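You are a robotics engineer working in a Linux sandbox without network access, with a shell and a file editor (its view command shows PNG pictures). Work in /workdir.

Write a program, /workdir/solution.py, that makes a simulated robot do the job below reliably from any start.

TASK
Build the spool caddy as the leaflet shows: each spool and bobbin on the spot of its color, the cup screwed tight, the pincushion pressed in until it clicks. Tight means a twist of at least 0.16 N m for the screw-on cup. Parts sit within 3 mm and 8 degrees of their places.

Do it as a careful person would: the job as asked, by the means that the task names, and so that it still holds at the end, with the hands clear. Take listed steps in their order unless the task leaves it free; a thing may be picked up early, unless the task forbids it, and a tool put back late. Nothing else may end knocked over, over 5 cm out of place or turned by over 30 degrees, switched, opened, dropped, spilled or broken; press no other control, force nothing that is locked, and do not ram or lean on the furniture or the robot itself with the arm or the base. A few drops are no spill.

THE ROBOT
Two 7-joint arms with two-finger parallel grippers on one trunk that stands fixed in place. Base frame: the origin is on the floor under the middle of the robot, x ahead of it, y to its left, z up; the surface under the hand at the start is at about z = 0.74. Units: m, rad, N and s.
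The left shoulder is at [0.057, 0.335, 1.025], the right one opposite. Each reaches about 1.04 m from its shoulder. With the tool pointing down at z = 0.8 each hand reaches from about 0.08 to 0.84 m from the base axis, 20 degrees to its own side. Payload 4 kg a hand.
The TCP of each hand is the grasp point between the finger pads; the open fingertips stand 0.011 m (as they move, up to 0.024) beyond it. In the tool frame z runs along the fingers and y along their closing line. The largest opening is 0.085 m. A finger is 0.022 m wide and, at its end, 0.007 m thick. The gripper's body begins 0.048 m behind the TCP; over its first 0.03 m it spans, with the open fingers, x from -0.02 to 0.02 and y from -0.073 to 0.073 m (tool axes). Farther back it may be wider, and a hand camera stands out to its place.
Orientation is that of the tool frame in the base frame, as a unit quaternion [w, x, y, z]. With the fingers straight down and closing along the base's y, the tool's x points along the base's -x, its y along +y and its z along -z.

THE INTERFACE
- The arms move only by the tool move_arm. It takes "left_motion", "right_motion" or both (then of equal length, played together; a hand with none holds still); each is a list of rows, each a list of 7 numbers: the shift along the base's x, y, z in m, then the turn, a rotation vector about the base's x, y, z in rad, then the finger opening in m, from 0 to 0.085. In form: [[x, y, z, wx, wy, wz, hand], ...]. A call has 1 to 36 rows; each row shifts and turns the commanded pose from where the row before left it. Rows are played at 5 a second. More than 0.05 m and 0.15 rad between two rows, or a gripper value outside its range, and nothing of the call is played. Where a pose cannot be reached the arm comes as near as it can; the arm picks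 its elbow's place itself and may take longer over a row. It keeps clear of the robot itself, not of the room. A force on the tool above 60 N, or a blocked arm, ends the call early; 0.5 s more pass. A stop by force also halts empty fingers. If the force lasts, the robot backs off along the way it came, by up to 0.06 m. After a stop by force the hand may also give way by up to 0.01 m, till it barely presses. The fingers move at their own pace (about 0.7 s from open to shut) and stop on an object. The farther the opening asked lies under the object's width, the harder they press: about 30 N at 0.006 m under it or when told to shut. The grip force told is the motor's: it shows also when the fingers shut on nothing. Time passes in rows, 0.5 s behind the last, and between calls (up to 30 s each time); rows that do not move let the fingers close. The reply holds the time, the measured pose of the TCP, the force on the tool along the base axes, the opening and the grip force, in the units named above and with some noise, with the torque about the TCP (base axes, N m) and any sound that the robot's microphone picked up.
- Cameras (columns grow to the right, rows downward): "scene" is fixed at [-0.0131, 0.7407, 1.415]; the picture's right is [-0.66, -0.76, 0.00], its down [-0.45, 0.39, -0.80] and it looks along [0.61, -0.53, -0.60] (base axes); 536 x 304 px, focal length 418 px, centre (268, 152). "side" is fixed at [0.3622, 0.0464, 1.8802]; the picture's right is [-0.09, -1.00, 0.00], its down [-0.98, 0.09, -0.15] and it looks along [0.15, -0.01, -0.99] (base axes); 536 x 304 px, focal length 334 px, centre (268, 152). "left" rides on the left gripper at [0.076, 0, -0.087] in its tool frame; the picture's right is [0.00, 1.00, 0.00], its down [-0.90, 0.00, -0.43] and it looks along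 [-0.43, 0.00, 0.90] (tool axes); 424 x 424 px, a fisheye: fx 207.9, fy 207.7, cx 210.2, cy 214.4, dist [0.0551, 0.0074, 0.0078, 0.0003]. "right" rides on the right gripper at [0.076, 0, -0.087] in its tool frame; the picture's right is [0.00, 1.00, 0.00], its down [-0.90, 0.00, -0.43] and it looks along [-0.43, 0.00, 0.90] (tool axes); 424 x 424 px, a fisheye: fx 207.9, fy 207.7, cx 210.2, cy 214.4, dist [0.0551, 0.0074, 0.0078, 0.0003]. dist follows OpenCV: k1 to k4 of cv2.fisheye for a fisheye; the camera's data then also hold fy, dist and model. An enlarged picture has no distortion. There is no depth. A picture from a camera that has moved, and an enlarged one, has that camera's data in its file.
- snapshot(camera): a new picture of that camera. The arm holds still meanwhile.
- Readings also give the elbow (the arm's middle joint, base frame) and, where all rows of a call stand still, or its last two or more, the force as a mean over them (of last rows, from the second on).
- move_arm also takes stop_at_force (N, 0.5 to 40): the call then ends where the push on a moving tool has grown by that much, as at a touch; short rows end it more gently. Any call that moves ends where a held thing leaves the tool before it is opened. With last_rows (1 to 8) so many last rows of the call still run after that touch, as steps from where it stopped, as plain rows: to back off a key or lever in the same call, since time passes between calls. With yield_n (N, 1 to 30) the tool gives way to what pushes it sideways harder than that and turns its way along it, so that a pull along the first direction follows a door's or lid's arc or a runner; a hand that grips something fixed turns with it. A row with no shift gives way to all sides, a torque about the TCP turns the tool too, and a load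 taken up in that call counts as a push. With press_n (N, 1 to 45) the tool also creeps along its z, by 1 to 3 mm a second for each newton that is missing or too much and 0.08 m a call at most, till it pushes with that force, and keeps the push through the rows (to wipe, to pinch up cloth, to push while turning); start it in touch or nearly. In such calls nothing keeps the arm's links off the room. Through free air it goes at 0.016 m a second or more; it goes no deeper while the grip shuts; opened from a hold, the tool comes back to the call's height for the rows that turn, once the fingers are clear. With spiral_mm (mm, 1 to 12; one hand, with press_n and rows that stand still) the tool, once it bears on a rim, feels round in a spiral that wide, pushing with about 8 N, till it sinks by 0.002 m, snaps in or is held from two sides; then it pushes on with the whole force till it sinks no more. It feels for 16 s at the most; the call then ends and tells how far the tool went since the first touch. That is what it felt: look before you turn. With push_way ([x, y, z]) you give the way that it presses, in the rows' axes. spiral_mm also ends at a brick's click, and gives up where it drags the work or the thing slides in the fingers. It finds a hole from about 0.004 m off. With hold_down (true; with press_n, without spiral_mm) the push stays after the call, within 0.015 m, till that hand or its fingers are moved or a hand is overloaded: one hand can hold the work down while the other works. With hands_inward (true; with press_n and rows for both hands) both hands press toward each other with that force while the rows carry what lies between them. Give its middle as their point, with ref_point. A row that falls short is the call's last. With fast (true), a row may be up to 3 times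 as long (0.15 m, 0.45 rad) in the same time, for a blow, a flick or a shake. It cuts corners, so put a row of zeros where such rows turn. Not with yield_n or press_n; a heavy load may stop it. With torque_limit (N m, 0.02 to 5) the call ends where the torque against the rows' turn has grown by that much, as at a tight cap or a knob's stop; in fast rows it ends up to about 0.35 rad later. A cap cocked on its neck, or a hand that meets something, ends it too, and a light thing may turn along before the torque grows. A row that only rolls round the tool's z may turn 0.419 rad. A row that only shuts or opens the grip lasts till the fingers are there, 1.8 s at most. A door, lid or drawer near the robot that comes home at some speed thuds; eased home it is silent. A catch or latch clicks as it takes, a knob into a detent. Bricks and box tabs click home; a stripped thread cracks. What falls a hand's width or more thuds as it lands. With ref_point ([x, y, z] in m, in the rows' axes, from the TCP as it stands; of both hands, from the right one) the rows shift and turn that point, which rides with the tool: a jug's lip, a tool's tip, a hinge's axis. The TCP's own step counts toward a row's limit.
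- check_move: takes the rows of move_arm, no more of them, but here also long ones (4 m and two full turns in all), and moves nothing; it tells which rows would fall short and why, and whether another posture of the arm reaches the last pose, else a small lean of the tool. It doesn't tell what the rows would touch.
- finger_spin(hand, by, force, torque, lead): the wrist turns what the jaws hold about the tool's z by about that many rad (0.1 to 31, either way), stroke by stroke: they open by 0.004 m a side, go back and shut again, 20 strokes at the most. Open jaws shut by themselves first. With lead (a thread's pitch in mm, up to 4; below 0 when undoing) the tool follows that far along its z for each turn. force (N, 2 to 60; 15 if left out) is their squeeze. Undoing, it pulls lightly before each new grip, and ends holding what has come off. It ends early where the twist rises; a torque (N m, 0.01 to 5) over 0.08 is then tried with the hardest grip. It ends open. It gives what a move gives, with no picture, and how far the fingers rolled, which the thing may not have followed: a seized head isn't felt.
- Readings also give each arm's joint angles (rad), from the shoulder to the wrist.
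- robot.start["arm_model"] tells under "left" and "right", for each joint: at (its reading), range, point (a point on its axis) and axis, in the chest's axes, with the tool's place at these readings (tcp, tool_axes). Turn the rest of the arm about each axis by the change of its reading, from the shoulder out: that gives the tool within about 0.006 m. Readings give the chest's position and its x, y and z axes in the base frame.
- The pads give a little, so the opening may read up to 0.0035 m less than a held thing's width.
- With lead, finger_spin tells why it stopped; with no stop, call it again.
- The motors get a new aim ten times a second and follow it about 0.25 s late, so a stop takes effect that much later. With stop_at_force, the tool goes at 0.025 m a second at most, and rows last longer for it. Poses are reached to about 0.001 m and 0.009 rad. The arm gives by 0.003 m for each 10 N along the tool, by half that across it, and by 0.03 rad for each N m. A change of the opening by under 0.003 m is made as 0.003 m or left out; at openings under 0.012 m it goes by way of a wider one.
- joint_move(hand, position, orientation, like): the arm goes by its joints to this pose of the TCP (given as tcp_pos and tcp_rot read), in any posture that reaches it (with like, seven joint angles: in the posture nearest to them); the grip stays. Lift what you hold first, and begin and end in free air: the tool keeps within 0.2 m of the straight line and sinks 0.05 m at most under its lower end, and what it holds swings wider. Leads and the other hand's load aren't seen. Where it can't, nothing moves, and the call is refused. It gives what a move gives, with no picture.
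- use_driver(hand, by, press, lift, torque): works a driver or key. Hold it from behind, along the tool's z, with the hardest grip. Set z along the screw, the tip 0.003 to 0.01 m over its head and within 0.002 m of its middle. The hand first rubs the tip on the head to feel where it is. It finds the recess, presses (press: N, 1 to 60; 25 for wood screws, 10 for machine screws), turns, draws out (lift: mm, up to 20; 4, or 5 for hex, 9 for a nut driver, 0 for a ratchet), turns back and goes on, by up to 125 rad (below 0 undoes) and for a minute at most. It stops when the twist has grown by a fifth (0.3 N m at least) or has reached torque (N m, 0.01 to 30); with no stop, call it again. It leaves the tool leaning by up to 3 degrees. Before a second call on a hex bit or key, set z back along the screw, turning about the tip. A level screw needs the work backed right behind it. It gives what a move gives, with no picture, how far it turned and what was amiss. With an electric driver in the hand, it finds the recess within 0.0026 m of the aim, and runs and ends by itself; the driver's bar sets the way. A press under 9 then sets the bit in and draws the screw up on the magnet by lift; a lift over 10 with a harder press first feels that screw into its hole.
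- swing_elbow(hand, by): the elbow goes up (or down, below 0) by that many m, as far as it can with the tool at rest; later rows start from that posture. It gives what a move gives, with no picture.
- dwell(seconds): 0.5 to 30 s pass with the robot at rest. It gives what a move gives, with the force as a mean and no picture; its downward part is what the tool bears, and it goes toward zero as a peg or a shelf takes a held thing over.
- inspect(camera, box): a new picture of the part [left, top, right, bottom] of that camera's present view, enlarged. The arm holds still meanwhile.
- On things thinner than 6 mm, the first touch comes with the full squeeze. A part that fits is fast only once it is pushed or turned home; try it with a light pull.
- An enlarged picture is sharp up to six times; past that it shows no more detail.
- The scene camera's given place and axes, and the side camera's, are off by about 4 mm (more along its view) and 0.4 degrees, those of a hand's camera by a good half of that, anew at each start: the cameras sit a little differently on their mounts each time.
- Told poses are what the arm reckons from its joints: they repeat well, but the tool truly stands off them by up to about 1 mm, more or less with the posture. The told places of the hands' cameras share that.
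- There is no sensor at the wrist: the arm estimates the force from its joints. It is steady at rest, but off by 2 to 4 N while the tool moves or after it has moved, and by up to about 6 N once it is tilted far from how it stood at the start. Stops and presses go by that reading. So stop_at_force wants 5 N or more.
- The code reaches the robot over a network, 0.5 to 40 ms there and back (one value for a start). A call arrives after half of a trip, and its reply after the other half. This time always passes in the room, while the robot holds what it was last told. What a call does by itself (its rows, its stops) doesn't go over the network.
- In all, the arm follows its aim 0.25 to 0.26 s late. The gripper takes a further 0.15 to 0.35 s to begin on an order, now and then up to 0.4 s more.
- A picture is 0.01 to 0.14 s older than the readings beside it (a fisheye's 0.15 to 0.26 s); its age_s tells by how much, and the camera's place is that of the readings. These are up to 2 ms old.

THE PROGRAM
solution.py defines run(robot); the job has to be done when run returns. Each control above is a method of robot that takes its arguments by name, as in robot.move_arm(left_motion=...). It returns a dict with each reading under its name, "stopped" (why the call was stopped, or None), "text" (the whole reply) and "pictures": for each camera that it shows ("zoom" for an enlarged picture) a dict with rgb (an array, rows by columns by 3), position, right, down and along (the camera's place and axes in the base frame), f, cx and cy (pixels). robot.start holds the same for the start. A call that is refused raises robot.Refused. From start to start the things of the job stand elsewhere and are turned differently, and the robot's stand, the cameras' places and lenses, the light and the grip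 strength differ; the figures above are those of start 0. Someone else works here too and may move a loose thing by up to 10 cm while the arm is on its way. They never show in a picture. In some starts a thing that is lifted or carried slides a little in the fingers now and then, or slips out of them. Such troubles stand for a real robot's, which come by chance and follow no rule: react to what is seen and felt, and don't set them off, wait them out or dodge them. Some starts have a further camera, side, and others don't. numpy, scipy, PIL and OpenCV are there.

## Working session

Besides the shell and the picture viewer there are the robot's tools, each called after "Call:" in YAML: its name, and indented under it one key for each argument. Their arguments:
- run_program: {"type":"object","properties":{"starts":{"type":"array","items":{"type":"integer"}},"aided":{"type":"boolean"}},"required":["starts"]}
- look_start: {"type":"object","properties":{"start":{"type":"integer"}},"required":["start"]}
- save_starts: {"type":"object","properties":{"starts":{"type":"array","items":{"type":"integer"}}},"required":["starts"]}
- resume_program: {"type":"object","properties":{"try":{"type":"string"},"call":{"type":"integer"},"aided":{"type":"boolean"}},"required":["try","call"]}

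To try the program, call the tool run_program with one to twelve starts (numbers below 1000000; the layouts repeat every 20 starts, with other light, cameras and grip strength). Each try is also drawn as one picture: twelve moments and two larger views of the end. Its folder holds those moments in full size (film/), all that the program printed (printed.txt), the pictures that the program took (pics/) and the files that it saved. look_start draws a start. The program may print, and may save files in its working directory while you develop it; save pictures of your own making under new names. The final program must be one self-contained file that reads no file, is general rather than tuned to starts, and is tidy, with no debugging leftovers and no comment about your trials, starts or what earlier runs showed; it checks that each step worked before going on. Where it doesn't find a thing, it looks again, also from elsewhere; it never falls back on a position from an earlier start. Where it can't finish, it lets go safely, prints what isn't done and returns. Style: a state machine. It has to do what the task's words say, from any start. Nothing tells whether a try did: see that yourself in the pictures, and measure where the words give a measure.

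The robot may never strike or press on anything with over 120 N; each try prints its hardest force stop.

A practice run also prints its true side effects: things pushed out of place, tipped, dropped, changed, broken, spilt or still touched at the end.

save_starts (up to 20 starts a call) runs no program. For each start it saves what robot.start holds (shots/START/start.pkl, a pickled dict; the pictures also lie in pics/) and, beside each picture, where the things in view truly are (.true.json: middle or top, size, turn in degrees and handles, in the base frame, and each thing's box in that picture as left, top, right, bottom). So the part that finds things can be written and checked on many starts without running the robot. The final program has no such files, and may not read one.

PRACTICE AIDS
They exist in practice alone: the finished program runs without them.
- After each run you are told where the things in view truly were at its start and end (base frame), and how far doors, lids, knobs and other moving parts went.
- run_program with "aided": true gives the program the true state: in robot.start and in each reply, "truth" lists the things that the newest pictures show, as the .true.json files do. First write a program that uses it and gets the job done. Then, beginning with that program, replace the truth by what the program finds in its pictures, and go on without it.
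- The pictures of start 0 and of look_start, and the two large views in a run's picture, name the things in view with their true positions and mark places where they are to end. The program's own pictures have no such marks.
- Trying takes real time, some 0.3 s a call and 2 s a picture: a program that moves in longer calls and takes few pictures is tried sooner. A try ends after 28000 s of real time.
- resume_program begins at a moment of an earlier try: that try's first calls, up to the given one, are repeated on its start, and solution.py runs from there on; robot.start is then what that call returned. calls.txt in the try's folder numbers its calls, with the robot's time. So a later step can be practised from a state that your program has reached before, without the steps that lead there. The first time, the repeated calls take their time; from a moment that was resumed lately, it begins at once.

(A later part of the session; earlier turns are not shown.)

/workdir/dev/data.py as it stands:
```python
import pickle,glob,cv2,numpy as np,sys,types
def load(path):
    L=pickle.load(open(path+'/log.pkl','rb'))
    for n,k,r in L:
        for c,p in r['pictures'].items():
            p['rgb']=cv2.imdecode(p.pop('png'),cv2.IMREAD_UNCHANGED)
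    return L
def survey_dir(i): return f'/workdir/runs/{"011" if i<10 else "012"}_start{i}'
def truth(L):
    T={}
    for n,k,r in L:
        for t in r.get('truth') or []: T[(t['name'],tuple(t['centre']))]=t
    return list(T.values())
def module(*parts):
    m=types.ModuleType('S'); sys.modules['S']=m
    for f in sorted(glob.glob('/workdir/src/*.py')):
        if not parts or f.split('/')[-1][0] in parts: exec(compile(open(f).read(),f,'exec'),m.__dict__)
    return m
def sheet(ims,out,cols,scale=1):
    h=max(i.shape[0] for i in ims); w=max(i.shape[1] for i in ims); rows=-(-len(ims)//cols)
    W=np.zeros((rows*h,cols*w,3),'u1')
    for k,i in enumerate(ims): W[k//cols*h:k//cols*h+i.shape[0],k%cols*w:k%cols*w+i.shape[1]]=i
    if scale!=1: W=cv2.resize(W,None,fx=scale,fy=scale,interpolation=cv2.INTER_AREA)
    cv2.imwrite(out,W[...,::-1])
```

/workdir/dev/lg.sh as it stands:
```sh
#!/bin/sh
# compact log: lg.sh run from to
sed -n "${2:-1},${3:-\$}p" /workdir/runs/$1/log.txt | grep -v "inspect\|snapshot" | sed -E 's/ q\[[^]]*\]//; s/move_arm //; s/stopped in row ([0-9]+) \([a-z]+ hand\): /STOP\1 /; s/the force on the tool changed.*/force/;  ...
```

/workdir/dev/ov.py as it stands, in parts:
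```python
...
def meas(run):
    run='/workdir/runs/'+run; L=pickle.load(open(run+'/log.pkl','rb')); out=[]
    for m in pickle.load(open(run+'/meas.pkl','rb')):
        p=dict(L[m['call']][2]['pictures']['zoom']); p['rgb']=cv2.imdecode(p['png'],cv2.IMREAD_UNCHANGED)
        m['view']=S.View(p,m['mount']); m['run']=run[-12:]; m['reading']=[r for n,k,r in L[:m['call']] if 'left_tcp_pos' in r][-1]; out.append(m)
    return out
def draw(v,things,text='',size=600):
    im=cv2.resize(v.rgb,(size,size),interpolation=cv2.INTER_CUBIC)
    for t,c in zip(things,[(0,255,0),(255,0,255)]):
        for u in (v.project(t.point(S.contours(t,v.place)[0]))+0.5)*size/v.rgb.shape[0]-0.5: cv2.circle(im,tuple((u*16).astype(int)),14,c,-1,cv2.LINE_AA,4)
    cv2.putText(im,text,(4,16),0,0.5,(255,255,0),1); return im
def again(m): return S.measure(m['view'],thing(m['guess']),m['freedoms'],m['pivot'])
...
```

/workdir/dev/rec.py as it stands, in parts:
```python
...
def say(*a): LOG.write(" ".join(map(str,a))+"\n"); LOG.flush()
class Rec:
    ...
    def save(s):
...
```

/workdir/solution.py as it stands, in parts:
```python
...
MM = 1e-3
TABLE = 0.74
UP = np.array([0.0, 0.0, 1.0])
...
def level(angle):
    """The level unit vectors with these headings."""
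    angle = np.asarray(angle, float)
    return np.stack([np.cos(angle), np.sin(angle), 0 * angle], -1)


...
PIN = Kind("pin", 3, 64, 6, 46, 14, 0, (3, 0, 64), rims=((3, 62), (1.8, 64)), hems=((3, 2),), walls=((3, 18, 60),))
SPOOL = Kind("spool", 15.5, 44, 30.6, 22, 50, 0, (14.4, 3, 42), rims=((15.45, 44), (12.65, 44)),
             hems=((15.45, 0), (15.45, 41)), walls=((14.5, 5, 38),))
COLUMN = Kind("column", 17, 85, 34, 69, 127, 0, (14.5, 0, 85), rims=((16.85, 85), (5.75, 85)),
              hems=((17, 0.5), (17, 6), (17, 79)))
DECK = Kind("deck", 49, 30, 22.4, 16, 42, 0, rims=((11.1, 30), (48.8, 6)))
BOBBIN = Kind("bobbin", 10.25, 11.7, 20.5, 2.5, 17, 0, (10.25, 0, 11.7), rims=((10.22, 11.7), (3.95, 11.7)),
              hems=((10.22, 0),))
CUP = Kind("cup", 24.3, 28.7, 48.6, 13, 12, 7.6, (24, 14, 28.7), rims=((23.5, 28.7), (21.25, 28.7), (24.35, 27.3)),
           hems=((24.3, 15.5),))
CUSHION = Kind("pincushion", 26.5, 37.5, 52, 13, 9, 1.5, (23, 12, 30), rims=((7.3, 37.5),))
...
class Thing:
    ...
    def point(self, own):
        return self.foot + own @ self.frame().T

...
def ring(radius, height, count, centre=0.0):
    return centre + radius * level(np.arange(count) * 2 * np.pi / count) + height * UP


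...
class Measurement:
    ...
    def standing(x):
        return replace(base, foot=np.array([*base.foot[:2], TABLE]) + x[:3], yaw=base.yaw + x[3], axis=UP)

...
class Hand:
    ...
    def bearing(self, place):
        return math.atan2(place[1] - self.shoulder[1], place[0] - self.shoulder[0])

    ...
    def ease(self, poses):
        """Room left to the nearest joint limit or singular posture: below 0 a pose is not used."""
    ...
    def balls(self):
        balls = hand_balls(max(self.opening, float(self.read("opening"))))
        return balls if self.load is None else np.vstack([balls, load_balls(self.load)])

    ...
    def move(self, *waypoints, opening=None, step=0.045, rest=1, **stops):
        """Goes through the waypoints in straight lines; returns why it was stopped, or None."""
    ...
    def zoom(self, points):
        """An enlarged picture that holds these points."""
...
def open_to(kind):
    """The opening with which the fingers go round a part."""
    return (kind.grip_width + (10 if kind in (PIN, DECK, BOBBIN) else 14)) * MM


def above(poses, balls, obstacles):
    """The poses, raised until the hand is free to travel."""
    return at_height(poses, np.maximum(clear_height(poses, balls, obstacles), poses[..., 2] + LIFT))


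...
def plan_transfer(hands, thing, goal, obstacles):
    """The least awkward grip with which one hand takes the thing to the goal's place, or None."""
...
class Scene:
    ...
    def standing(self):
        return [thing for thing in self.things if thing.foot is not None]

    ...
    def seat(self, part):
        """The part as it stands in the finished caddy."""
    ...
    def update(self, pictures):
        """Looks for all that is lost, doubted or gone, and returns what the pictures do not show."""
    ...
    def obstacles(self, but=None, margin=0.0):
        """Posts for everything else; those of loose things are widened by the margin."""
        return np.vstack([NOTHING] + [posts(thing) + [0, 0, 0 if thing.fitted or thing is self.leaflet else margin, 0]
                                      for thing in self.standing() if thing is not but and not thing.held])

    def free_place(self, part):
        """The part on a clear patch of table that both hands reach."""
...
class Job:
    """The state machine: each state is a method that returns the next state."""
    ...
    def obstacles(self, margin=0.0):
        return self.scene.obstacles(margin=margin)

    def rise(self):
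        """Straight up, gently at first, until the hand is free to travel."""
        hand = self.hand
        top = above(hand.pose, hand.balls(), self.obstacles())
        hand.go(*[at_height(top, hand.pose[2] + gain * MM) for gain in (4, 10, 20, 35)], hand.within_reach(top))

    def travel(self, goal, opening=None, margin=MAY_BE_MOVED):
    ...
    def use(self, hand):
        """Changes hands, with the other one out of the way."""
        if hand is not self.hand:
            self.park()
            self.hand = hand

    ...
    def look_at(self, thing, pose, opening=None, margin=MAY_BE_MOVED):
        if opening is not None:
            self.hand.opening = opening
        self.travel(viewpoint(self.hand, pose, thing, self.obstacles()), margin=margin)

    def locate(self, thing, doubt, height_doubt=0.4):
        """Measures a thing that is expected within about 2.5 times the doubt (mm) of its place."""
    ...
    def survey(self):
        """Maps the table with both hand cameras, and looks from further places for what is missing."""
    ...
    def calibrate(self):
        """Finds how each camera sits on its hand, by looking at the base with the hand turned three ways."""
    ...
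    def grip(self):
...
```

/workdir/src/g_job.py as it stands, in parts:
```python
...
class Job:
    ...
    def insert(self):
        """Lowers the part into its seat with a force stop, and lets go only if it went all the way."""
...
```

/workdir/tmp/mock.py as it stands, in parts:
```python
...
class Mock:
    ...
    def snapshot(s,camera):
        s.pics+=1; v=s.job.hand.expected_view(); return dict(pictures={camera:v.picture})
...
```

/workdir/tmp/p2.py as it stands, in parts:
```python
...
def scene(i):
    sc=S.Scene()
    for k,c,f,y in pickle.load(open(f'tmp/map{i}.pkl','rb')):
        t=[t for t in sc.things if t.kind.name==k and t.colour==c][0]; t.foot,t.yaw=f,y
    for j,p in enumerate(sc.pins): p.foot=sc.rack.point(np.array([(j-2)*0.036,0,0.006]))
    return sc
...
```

View /workdir/tmp/a.png

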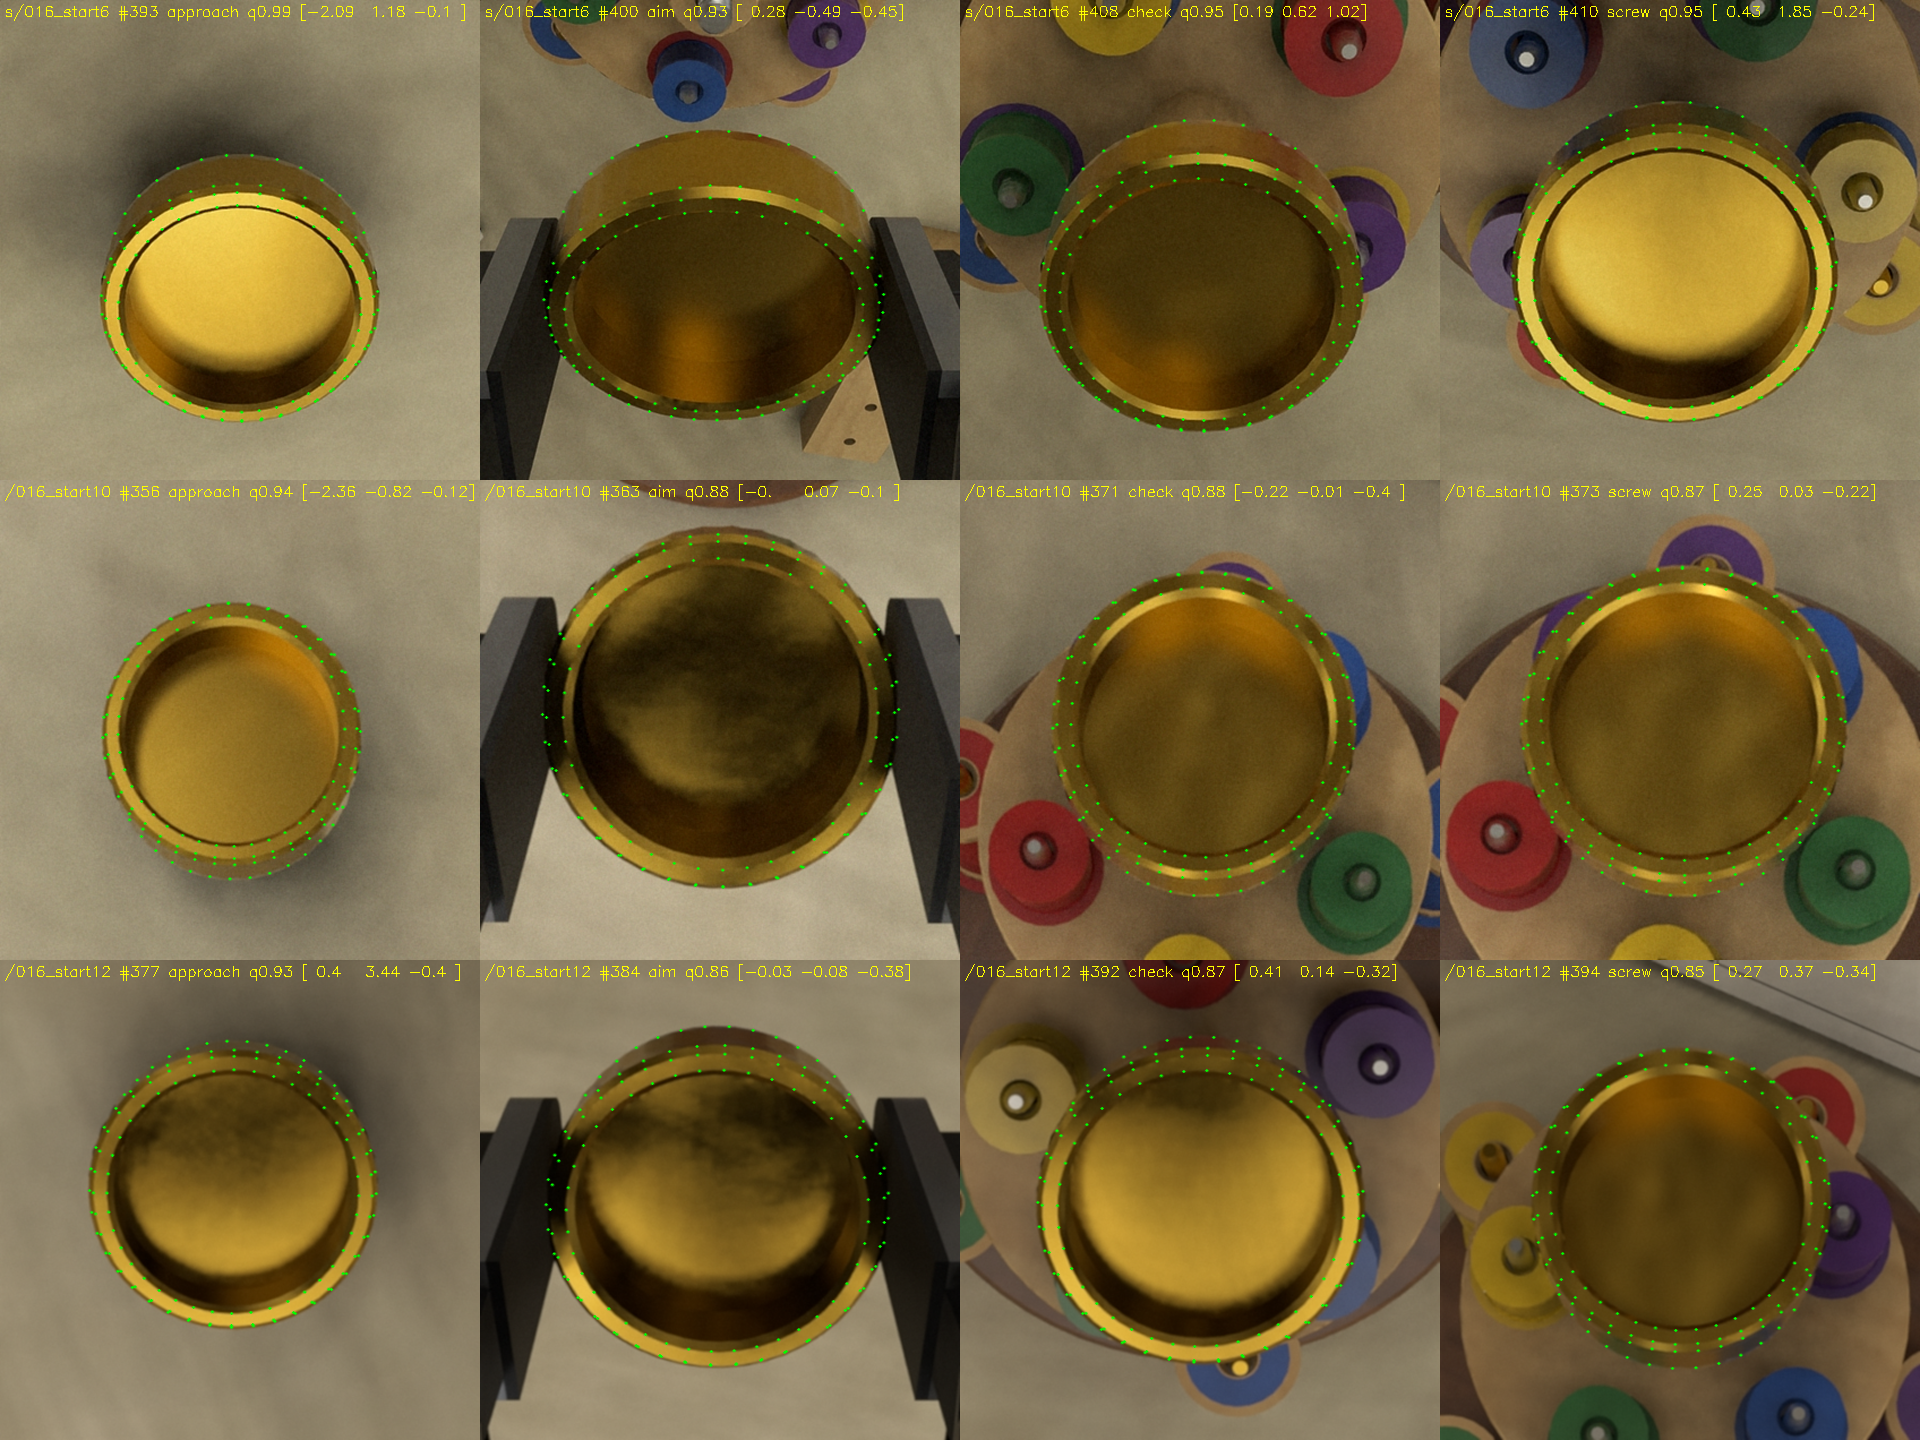

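```bash
cd /workdir && python3 - <<'EOF'
import sys; sys.path.insert(0,'dev')
from ov import *
ims=[]
for run in ('016_start6','016_start10','016_start9','016_start4'):
    ms=[m for m in meas(run) if m['guess'][0]=='pincushion'][:3]
    for m in ms:
        r=again(m); ims.append(draw(m['view'],[r.thing],f"{m['run']} #{m['call']} {m['state']}",400))
sheet(ims,'tmp/a.png',4)
EOF
```

```text
(no output)
```

View /workdir/tmp/a.png

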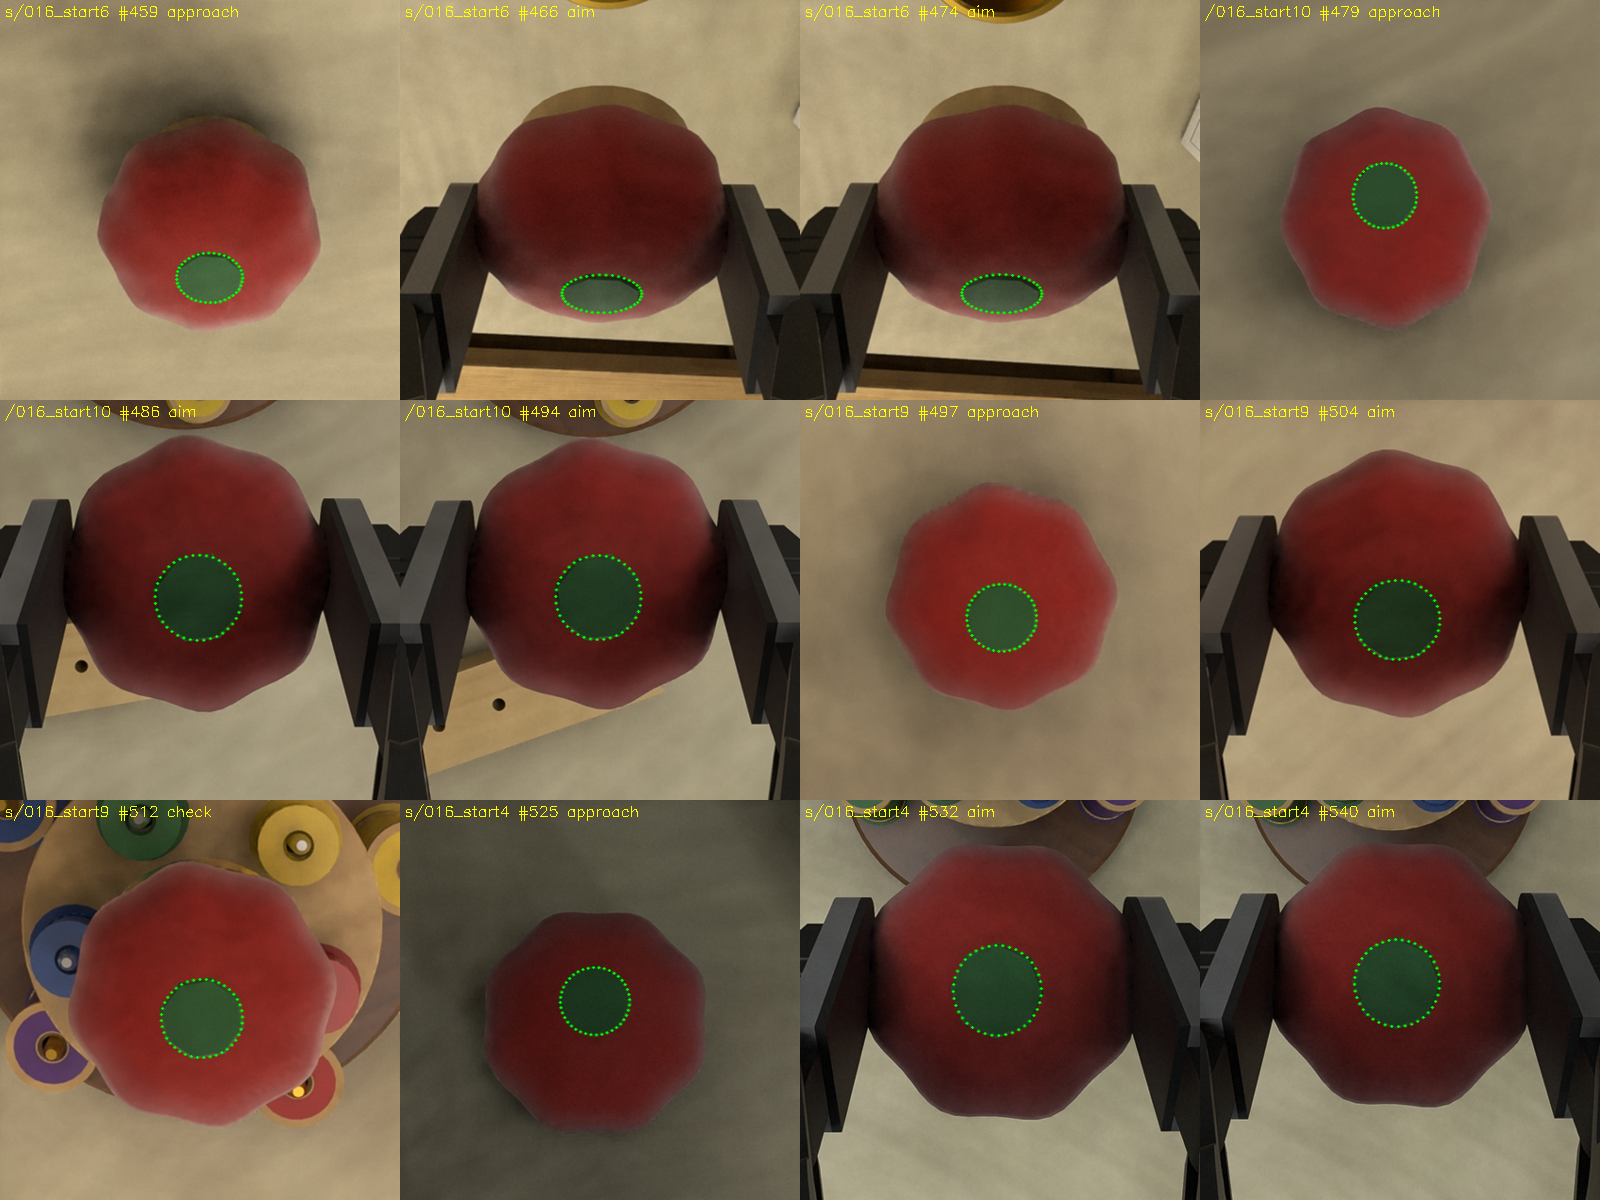

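```bash
cd /workdir && python3 - <<'EOF'
import pickle
L=pickle.load(open('runs/016_start0/log.pkl','rb'))
seen=set()
for i,(n,k,r) in enumerate(L):
    for t in r.get('truth') or []:
        if (t.get('tilt') or 0)>30 or i==0:
            key=(t['name'],t.get('tilt',0)>30)
            if key not in seen and (i>0 or len(seen)<3): seen.add(key); print(i,t)
L=pickle.load(open('runs/016_start4/log.pkl','rb'))
for i,(n,k,r) in enumerate(L):
    for t in r.get('truth') or []:
        if (t.get('tilt') or 0)>30:
            key=(t['name'],t.get('tilt',0)>30)
            if key not in seen: seen.add(key); print(i,t)
print([ (n,list(k)) for n,k,r in L[480:500]][:3])
EOF
dev/lg.sh 016_start10 1 99999 | grep -n "pincushion" | head -8; dev/lg.sh 016_start10 1 99999 | grep -A14 "== insert pincushion" | head -24
```

```text
0 {'name': 'caddy base', 'centre': [0.653, 0.1, 0.815], 'size': [0.18, 0.18, 0.149], 'yaw': -90.0, 'tilt': 0, 'foot_top_z': [0.74, 0.889]}
0 {'name': 'spool pin', 'centre': [0.605, 0.382, 0.778], 'size': [0.006, 0.006, 0.064], 'yaw': -90.0, 'tilt': 0, 'foot_top_z': [0.746, 0.81]}
0 {'name': 'quilting spool', 'centre': [0.669, 0.328, 0.762], 'size': [0.031, 0.031, 0.044], 'yaw': 28.0, 'tilt': 0, 'foot_top_z': [0.74, 0.784]}
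177 {'name': 'spool pin', 'centre': [0.544, 0.136, 0.743], 'size': [0.006, 0.006, 0.064], 'yaw': -6.0, 'tilt': 90, 'foot_top_z': [0.739, 0.747]}
409 {'name': 'plastic bobbin', 'centre': [0.551, -0.052, 0.746], 'size': [0.021, 0.021, 0.012], 'yaw': 80.0, 'tilt': 180, 'foot_top_z': [0.74, 0.752]}
653 {'name': 'caddy pincushion', 'centre': [0.784, 0.354, 0.759], 'size': [0.052, 0.052, 0.038], 'yaw': -52.0, 'tilt': 176, 'foot_top_z': [0.737, 0.78]}
[('move_arm', ['left_motion']), ('move_arm', ['left_motion']), ('move_arm', ['left_motion', 'torque_limit'])]
569:== approach pincushion left
571:    M pincushion q=0.68 d=[3.2, 3.9, 0.1] at=[0.8105, 0.4689, 0.7401] ax=[0.0, 0.0] dyaw=0.000
572:== grip pincushion left
577:== aim pincushion left load z=0.8108
579:    M pincushion q=0.72 d=[0.3, 0.0, 2.7] at=[0.6313, 0.0536, 0.9697] ax=[0.01, 0.0] dyaw=-0.000
581:== insert pincushion left load z=0.9697
586:== aim pincushion left load z=0.9759
588:    M pincushion q=0.80 d=[0.0, -0.2, -0.1] at=[0.6425, 0.0709, 0.9677] ax=[0.002, -0.002] dyaw=-0.000
== insert pincushion left load z=0.9697
  #488 l n=5  t=889.6 p[0.7242, 0.0112, 0.9685] F[-0.4, -1.5, -0.3] Tz0.06 op0.052 g38.0  
  #489 l n=2 {'saf': 8} t=892.0 p[0.7239, 0.011, 0.9434] F[-0.2, -1.1, 1.9] Tz0.08 op0.052 g37.5  
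  #490 l n=5 {'saf': 8} t=893.5 p[0.725, 0.0106, 0.9405] F[-1.5, -1.6, 1.2] Tz0.12 op0.052 g37.7 STOP5 force
  #491 l n=6  t=896.0 p[0.7248, 0.0109, 1.0092] F[1.1, 0.4, 1.0] Tz-0.16 op0.052 g37.6  
== aim pincushion left load z=0.9759
  #492 l n=5  t=898.3 p[0.6398, 0.0728, 1.0011] F[0.1, -1.3, -1.1] Tz-0.13 op0.052 g37.5  
    M pincushion q=0.80 d=[0.0, -0.2, -0.1] at=[0.6425, 0.0709, 0.9677] ax=[0.002, -0.002] dyaw=-0.000
    M cup q=0.88 d=[0.0, -0.3, 0.4] at=[0.727, 0.0095, 0.8774] ax=[0.0, 0.0] dyaw=0.000
== insert pincushion left load z=0.9677
  #496 l n=5  t=900.0 p[0.7249, 0.0111, 0.9697] F[-0.5, 1.1, 0.6] Tz-0.09 op0.052 g37.4  
  #497 l n=2 {'saf': 8} t=901.7 p[0.7247, 0.0112, 0.9436] F[-0.2, -1.6, -0.3] Tz0.07 op0.052 g37.7  
  #498 l n=5 {'saf': 8} t=903.2 p[0.7241, 0.0112, 0.9395] F[1.0, -0.5, -0.4] Tz-0.01 op0.052 g37.4 STOP5 force
  #499 l n=6  t=904.9 p[0.7245, 0.0112, 1.0098] F[0.7, -0.5, 0.2] Tz-0.1 op0.0516 g36.8  
== aim pincushion left load z=0.9764
  #500 l n=5  t=906.5 p[0.6418, 0.0757, 0.9999] F[0.8, -1.5, -1.0] Tz0.04 op0.0516 g36.7  
    M pincushion q=0.85 d=[-0.2, 0.4, -0.3] at=[0.6442, 0.0741, 0.9662] ax=[-0.01, 0.008] dyaw=-0.000
    M cup q=0.87 d=[-0.0, 0.2, 0.2] at=[0.727, 0.0097, 0.8772] ax=[0.0, 0.0] dyaw=0.000
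== insert pincushion left load z=0.9662
  #504 l n=5  t=908.2 p[0.7256, 0.0096, 0.9685] F[-0.4, -0.5, -0.4] Tz-0.04 op0.0516 g36.6  
  #505 l n=2 {'saf': 8} t=909.9 p[0.7254, 0.0099, 0.9437] F[-1.0, 0.2, 0.9] Tz0.09 op0.0516 g36.3  
  #506 l n=5 {'saf': 8} t=911.4 p[0.7255, 0.0103, 0.9358] F[-0.8, -0.9, 6.5] Tz-0.06 op0.0516 g36.4  
  #507 l n=6  t=913.9 p[0.7256, 0.0108, 0.9998] F[-0.5, 0.3, -0.5] Tz-0.07 op0.0516 g36.5  
== aim pincushion left load z=0.9661
```

```bash
cd /workdir && cat > dev/dropdata.py <<'EOF'
def run(robot):
    rec=Rec(robot); job=Job(rec); rng=np.random.default_rng(int(robot.start['left_tcp_pos'][0]*1e4)); INFO=[]
    try:
        job.survey(); job.calibrate(); sc=job.scene
        parts=[sc.pins[0],sc.pins[4],sc.spools[1],sc.spools[3],sc.spools[0],sc.bobbins[2],sc.bobbins[4],sc.bobbins[1],sc.column,sc.deck,sc.cup,sc.cushion]
        for part in parts:
            try:
                job.part=part; plan=plan_transfer(job.hands,part,sc.seat(part),sc.obstacles(part))
                if plan is None: continue
                job.use(plan.hand); hand=job.hand; job.pick=plan.pick
                job.look_at(part,job.pick,open_to(part.kind)); f=job.locate(part,4).thing
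                part.foot=np.array([*f.point(part.kind.tips_at*MM*UP)[:2],part.foot[2]]); job.grip()
                spot=sc.free_place(part).foot; over_base=part.kind in (PIN,SPOOL,BOBBIN) and rng.random()<0.3
                if over_base: spot=sc.base.foot+0.05*level(rng.uniform(0,6.3))
                tilt=rng.uniform(0.7,1.3) if part.kind in (CUP,CUSHION,DECK) or rng.random()<0.5 else hand.pose[4]
                pose=np.array([*spot[:2],0.8,hand.bearing(spot)+rng.uniform(-0.6,0.6),tilt])
                pose=above(pose,hand.balls(),job.obstacles()); job.travel(pose,margin=0)
                hand.move(hand.pose,opening=0.085,rest=1); hand.load=None; part.held=False; part.foot=None
                rec.dwell(seconds=2)
                info=dict(part=(part.kind.name,part.colour),hand=hand.name,spot=spot,tilt=tilt,calls=[],mount=hand.mount.copy())
                look=np.array([*(spot[:2]-0.03*level(hand.bearing(spot))[:2]),0.98,hand.bearing(spot),0.3]); job.travel(look,margin=0)
                r=rec.snapshot(camera=hand.name); info['calls'].append(len(rec.log)-1)
                name={PIN:'pin',SPOOL:'quilting',BOBBIN:'bobbin',COLUMN:'column',DECK:'deck',CUP:'cup',CUSHION:'pincushion'}[part.kind]
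                known=[t.point(t.kind.height/2*MM*UP) for t in sc.standing() if t.kind is part.kind]+[i['at'] for i in INFO if 'at' in i and i['part'][0]==part.kind.name]
                ts=[t for t in r['truth'] if (name in t['name'].split() or name in t['name'] and part.kind is not PIN) and all(np.linalg.norm(k-t['centre'])>0.008 for k in known)]
                say('DROP',part,part.colour,np.round(spot,3),'tilt %.2f'%tilt,ts)
                if ts:
                    t=min(ts,key=lambda t:np.linalg.norm(np.array(t['centre'])-spot)); at=np.array(t['centre']); info.update(at=at,truth=t)
                    sc.things.append(Thing(replace(SPOOL,radius=part.kind.height/2+5,height=50),foot=np.array([*at[:2],TABLE])))
                    for dh,tl in ((0,0.0),(1.3,0.3)):
                        b=hand.bearing(at)+dh; p=above(np.array([*(at[:2]-0.06*level(b)[:2]),at[2]+0.02,b,tl]),hand.balls(),job.obstacles())
                        if hand.ease(p)<0: continue
                        job.travel(p,margin=0); hand.look(); hand.zoom(at+ring(max(part.kind.height/2,part.kind.radius)*MM+0.012,0,8)); info['calls']+=[len(rec.log)-2,len(rec.log)-1]
                INFO.append(info)
            except (Trouble,robot.Refused) as e:
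                say('!!',part,e); job.hand.load=None; part.held=False; job.hand.move(job.hand.pose,opening=0.085); job.rise()
        n=len(rec.log); sc.update=lambda pictures:[1]; job.survey(); INFO.append(dict(final=n))
    except Exception: say(traceback.format_exc()); raise
    finally:
        rec.save(); pickle.dump(dict(drops=INFO,tints={h.name:t for h,t in job.tints.items()},mounts={h.name:h.mount for h in job.hands},map=[(t.kind.name,t.colour,t.foot,t.yaw) for t in job.scene.things]),open('drops.pkl','wb'))
EOF
export LC_ALL=C; cat src/*.py dev/rec.py dev/dropdata.py > solution.py; python3 -m py_compile solution.py; rm -rf __pycache__
```

```text
(no output)
```

Call:
run_program:
  starts: [13,14,15,16]
  aided: true

```text
start 13: the program crashed; ended at 344 s after 152 calls; force stops 0; side effects: none; picture: runs/017_start13/film.png
truly, at the start (base frame, m): caddy base middle [0.475, -0.041, 0.815], turned -71.0 degrees; spool pin middle [0.528, 0.275, 0.778], turned -86.0 degrees; quilting spool middle [0.615, 0.291, 0.762], turned 133.0 degrees; plastic bobbin middle [0.557, -0.251, 0.746], turned 119.0 degrees; spool pin middle [0.53, 0.239, 0.778], turned -86.0 degrees; quilting spool middle [0.797, 0.399, 0.762], turned -157.0 degrees; plastic bobbin middle [0.637, -0.012, 0.746], turned -41.0 degrees; spool pin middle [0.533, 0.203, 0.778], turned -86.0 degrees; quilting spool middle [0.692, -0.017, 0.762], turned -95.0 degrees; plastic bobbin middle [0.855, -0.347, 0.746], turned 51.0 degrees; spool pin middle [0.535, 0.167, 0.778], turned -86.0 degrees; quilting spool middle [0.721, 0.249, 0.762], turned 30.0 degrees; plastic bobbin middle [0.401, -0.282, 0.746], turned -37.0 degrees; spool pin middle [0.537, 0.131,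 0.778], turned -86.0 degrees; quilting spool middle [0.658, 0.222, 0.762], turned 95.0 degrees; plastic bobbin middle [0.611, -0.298, 0.746], turned 169.0 degrees
truly, at the end (base frame, m): caddy base middle [0.475, -0.041, 0.815], turned -71.0 degrees; spool pin middle [0.358, 0.095, 0.743], turned -39.0 degrees; quilting spool middle [0.349, -0.125, 0.762], turned -31.0 degrees; plastic bobbin middle [0.557, -0.251, 0.746], turned 119.0 degrees; spool pin middle [0.53, 0.239, 0.778], turned -86.0 degrees; quilting spool middle [0.562, 0.327, 0.756], turned 105.0 degrees; plastic bobbin middle [0.637, -0.012, 0.746], turned -41.0 degrees; spool pin middle [0.533, 0.203, 0.778], turned -86.0 degrees; quilting spool middle [0.692, -0.017, 0.762], turned -95.0 degrees; plastic bobbin middle [0.264, -0.112, 0.746], turned 82.0 degrees; spool pin middle [0.535, 0.167, 0.778], turned -86.0 degrees; quilting spool middle [0.428, 0.292, 0.756], turned 104.0 degrees; plastic bobbin middle [0.401, -0.282, 0.746], turned -37.0 degrees; spool pin middle [0.357, 0.137, 0.743], turned 75.0 degrees; quilting spool middle [0.658, 0.222, 0.762], turned 95.0 degrees; plastic bobbin middle [0.468, -0.146, 0.746], turned -46.0 degrees
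Traceback (most recent call last):
  File "solution.py", line 1544, in run
    n=len(rec.log); sc.update=lambda pictures:[1]; job.survey(); INFO.append(dict(final=n))
                                                   ~~~~~~~~~~^^
  File "solution.py", line 1213, in survey
    self.travel(np.array(pose) * [1, hand.side, 1, hand.side, 1])
    ~~~~~~~~~~~^^^^^^^^^^^^^^^^^^^^^^^^^^^^^^^^^^^^^^^^^^^^^^^^^^
  File "solution.py", line 1119, in travel
    hand.go(*first, *rows, *last, goal, rest=2)
    ~~~~~~~^^^^^^^^^^^^^^^^^^^^^^^^^^^^^^^^^^^^
  File "solution.py", line 735, in go
    raise Trouble(f"the {self.name} arm fell short of its pose")
<run_path>.Trouble: the right arm fell short of its pose

start 14: the program crashed; ended at 93 s after 37 calls; force stops 0; side effects: none; picture: runs/017_start14/film.png
truly, at the start (base frame, m): caddy base middle [0.655, -0.03, 0.815], turned -90.0 degrees; spool pin middle [0.605, 0.282, 0.778], turned -90.0 degrees; quilting spool middle [0.741, 0.346, 0.762], turned -83.0 degrees; plastic bobbin middle [0.511, -0.027, 0.746], turned -111.0 degrees; spool pin middle [0.605, 0.246, 0.778], turned -90.0 degrees; quilting spool middle [0.635, 0.512, 0.762], turned 117.0 degrees; plastic bobbin middle [0.711, 0.091, 0.746], turned -123.0 degrees; spool pin middle [0.605, 0.21, 0.778], turned -90.0 degrees; quilting spool middle [0.725, 0.229, 0.762], turned -152.0 degrees; plastic bobbin middle [0.637, -0.446, 0.746], turned -158.0 degrees; spool pin middle [0.605, 0.174, 0.778], turned -90.0 degrees; quilting spool middle [0.734, 0.139, 0.762], turned -88.0 degrees; plastic bobbin middle [0.817, -0.257, 0.746], turned 39.0 degrees; spool pin middle [0.605, 0.138, 0.778], turned -90.0 degrees; quilting spool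 middle [0.482, 0.143, 0.762], turned 116.0 degrees; plastic bobbin middle [0.721, -0.343, 0.746], turned 144.0 degrees
truly, at the end (base frame, m): caddy base middle [0.655, -0.03, 0.815], turned -90.0 degrees; spool pin middle [0.605, 0.282, 0.778], turned -90.0 degrees; quilting spool middle [0.741, 0.346, 0.762], turned -83.0 degrees; plastic bobbin middle [0.511, -0.027, 0.746], turned -111.0 degrees; spool pin middle [0.605, 0.246, 0.778], turned -90.0 degrees; quilting spool middle [0.635, 0.512, 0.762], turned 117.0 degrees; plastic bobbin middle [0.711, 0.091, 0.746], turned -123.0 degrees; spool pin middle [0.605, 0.21, 0.778], turned -90.0 degrees; quilting spool middle [0.725, 0.229, 0.762], turned -152.0 degrees; plastic bobbin middle [0.637, -0.446, 0.746], turned -158.0 degrees; spool pin middle [0.605, 0.174, 0.778], turned -90.0 degrees; quilting spool middle [0.734, 0.139, 0.762], turned -88.0 degrees; plastic bobbin middle [0.817, -0.257, 0.746], turned 39.0 degrees; spool pin middle [0.656, -0.055, 0.794], turned -18.0 degrees; quilting spool middle [0.482, 0.143, 0.762], turned 116.0 degrees; plastic bobbin middle [0.721, -0.343, 0.746], turned 144.0 degrees
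Traceback (most recent call last):
  File "solution.py", line 1524, in run
    pose=above(pose,hand.balls(),job.obstacles()); job.travel(pose,margin=0)
                                                   ~~~~~~~~~~^^^^^^^^^^^^^^^
  File "solution.py", line 1119, in travel
    hand.go(*first, *rows, *last, goal, rest=2)
    ~~~~~~~^^^^^^^^^^^^^^^^^^^^^^^^^^^^^^^^^^^^
  File "solution.py", line 735, in go
    raise Trouble(f"the {self.name} arm fell short of its pose")
<run_path>.Trouble: the left arm fell short of its pose

During handling of the above exception, another exception occurred:

Traceback (most recent call last):
  File "solution.py", line 1543, in run
    say('!!',part,e); job.hand.load=None; part.held=False; job.hand.move(job.hand.pose,opening=0.085); job.rise()
                                                                                                       ~~~~~~~~^^
  File "solution.py", line 1108, in rise
    hand.go(*[at_height(top, hand.pose[2] + gain * MM) for gain in (4, 10, 20, 35)], hand.within_reach(top))
    ~~~~~~~^^^^^^^^^^^^^^^^^^^^^^^^^^^^^^^^^^^^^^^^^^^^^^^^^^^^^^^^^^^^^^^^^^^^^^^^^^^^^^^^^^^^^^^^^^^^^^^^^
  File "solution.py", line 735, in go
    raise Trouble(f"the {self.name} arm fell short of its pose")
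<run_path>.Trouble: the left arm fell short of its pose

start 15: the program crashed; ended at 385 s after 173 calls; force stops 0; side effects: none; picture: runs/017_start15/film.png
truly, at the start (base frame, m): caddy base middle [0.663, -0.121, 0.815], turned -90.0 degrees; spool pin middle [0.538, 0.154, 0.778], turned -52.0 degrees; quilting spool middle [0.477, -0.029, 0.762], turned 10.0 degrees; plastic bobbin middle [0.434, -0.403, 0.746], turned -136.0 degrees; spool pin middle [0.56, 0.126, 0.778], turned -52.0 degrees; quilting spool middle [0.894, 0.191, 0.762], turned 150.0 degrees; plastic bobbin middle [0.693, 0.05, 0.746], turned 46.0 degrees; spool pin middle [0.582, 0.097, 0.778], turned -52.0 degrees; quilting spool middle [0.467, 0.264, 0.762], turned -47.0 degrees; plastic bobbin middle [0.58, -0.278, 0.746], turned 84.0 degrees; spool pin middle [0.604, 0.069, 0.778], turned -52.0 degrees; quilting spool middle [0.732, 0.29, 0.762], turned -127.0 degrees; plastic bobbin middle [0.527, -0.099, 0.746], turned 164.0 degrees; spool pin middle [0.626, 0.04, 0.778], turned -52.0 degrees; quilting spool middle [0.639, 0.292, 0.762], turned -139.0 degrees; plastic bobbin middle [0.664, -0.512, 0.746], turned 108.0 degrees
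truly, at the end (base frame, m): caddy base middle [0.663, -0.121, 0.815], turned -90.0 degrees; spool pin middle [0.685, -0.098, 0.765], turned -92.0 degrees; quilting spool middle [0.477, -0.029, 0.762], turned 10.0 degrees; plastic bobbin middle [0.434, -0.403, 0.746], turned -136.0 degrees; spool pin middle [0.56, 0.125, 0.778], turned -53.0 degrees; quilting spool middle [0.411, 0.137, 0.756], turned 167.0 degrees; plastic bobbin middle [0.671, 0.018, 0.746], turned 110.0 degrees; spool pin middle [0.581, 0.097, 0.778], turned -53.0 degrees; quilting spool middle [0.467, 0.264, 0.762], turned -47.0 degrees; plastic bobbin middle [0.58, -0.278, 0.746], turned 84.0 degrees; spool pin middle [0.603, 0.068, 0.778], turned -53.0 degrees; quilting spool middle [0.732, 0.29, 0.762], turned -127.0 degrees; plastic bobbin middle [0.527, -0.099, 0.746], turned 164.0 degrees; spool pin middle [0.482, -0.198, 0.743], turned 108.0 degrees; quilting spool middle [0.639, 0.292, 0.762], turned -139.0 degrees; plastic bobbin middle [0.639, -0.08, 0.768], turned 43.0 degrees
Traceback (most recent call last):
  File "solution.py", line 1544, in run
    n=len(rec.log); sc.update=lambda pictures:[1]; job.survey(); INFO.append(dict(final=n))
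                                                   ~~~~~~~~~~^^
  File "solution.py", line 1213, in survey
    self.travel(np.array(pose) * [1, hand.side, 1, hand.side, 1])
    ~~~~~~~~~~~^^^^^^^^^^^^^^^^^^^^^^^^^^^^^^^^^^^^^^^^^^^^^^^^^^
  File "solution.py", line 1119, in travel
    hand.go(*first, *rows, *last, goal, rest=2)
    ~~~~~~~^^^^^^^^^^^^^^^^^^^^^^^^^^^^^^^^^^^^
  File "solution.py", line 735, in go
    raise Trouble(f"the {self.name} arm fell short of its pose")
<run_path>.Trouble: the left arm fell short of its pose

start 16: the program ran to its end; ended at 424 s after 200 calls; force stops 0; side effects: none; picture: runs/017_start16/film.png
truly, at the start (base frame, m): caddy base middle [0.544, -0.007, 0.815], turned 86.0 degrees; spool pin middle [0.659, 0.31, 0.778], turned -86.0 degrees; quilting spool middle [0.917, 0.333, 0.762], turned -146.0 degrees; plastic bobbin middle [0.718, -0.387, 0.746], turned 109.0 degrees; spool pin middle [0.662, 0.274, 0.778], turned -86.0 degrees; quilting spool middle [0.587, 0.157, 0.762], turned -100.0 degrees; plastic bobbin middle [0.486, -0.146, 0.746], turned 140.0 degrees; spool pin middle [0.665, 0.238, 0.778], turned -86.0 degrees; quilting spool middle [0.574, 0.33, 0.762], turned -15.0 degrees; plastic bobbin middle [0.884, -0.458, 0.746], turned -132.0 degrees; spool pin middle [0.667, 0.202, 0.778], turned -86.0 degrees; quilting spool middle [0.792, 0.374, 0.762], turned -150.0 degrees; plastic bobbin middle [0.554, -0.317, 0.746], turned -110.0 degrees; spool pin middle [0.67, 0.166, 0.778], turned -86.0 degrees; quilting spool middle [0.787, -0.02, 0.762], turned 37.0 degrees; plastic bobbin middle [0.684, -0.066, 0.746], turned 62.0 degrees
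truly, at the end (base frame, m): caddy base middle [0.544, -0.007, 0.815], turned 86.0 degrees; spool pin middle [0.345, 0.107, 0.743], turned 95.0 degrees; quilting spool middle [0.479, 0.216, 0.756], turned 161.0 degrees; plastic bobbin middle [0.718, -0.387, 0.746], turned 109.0 degrees; spool pin middle [0.662, 0.274, 0.778], turned -86.0 degrees; quilting spool middle [0.354, -0.02, 0.756], turned -163.0 degrees; plastic bobbin middle [0.547, -0.107, 0.746], turned 172.0 degrees; spool pin middle [0.664, 0.238, 0.778], turned -86.0 degrees; quilting spool middle [0.574, 0.33, 0.762], turned -15.0 degrees; plastic bobbin middle [0.662, 0.067, 0.746], turned -103.0 degrees; spool pin middle [0.667, 0.202, 0.778], turned -86.0 degrees; quilting spool middle [0.698, 0.36, 0.762], turned -150.0 degrees; plastic bobbin middle [0.554, -0.317, 0.746], turned -110.0 degrees; spool pin middle [0.351, 0.069, 0.743], turned -136.0 degrees; quilting spool middle [0.787, -0.02, 0.762], turned 37.0 degrees; plastic bobbin middle [0.429, -0.134, 0.746], turned 61.0 degrees
```

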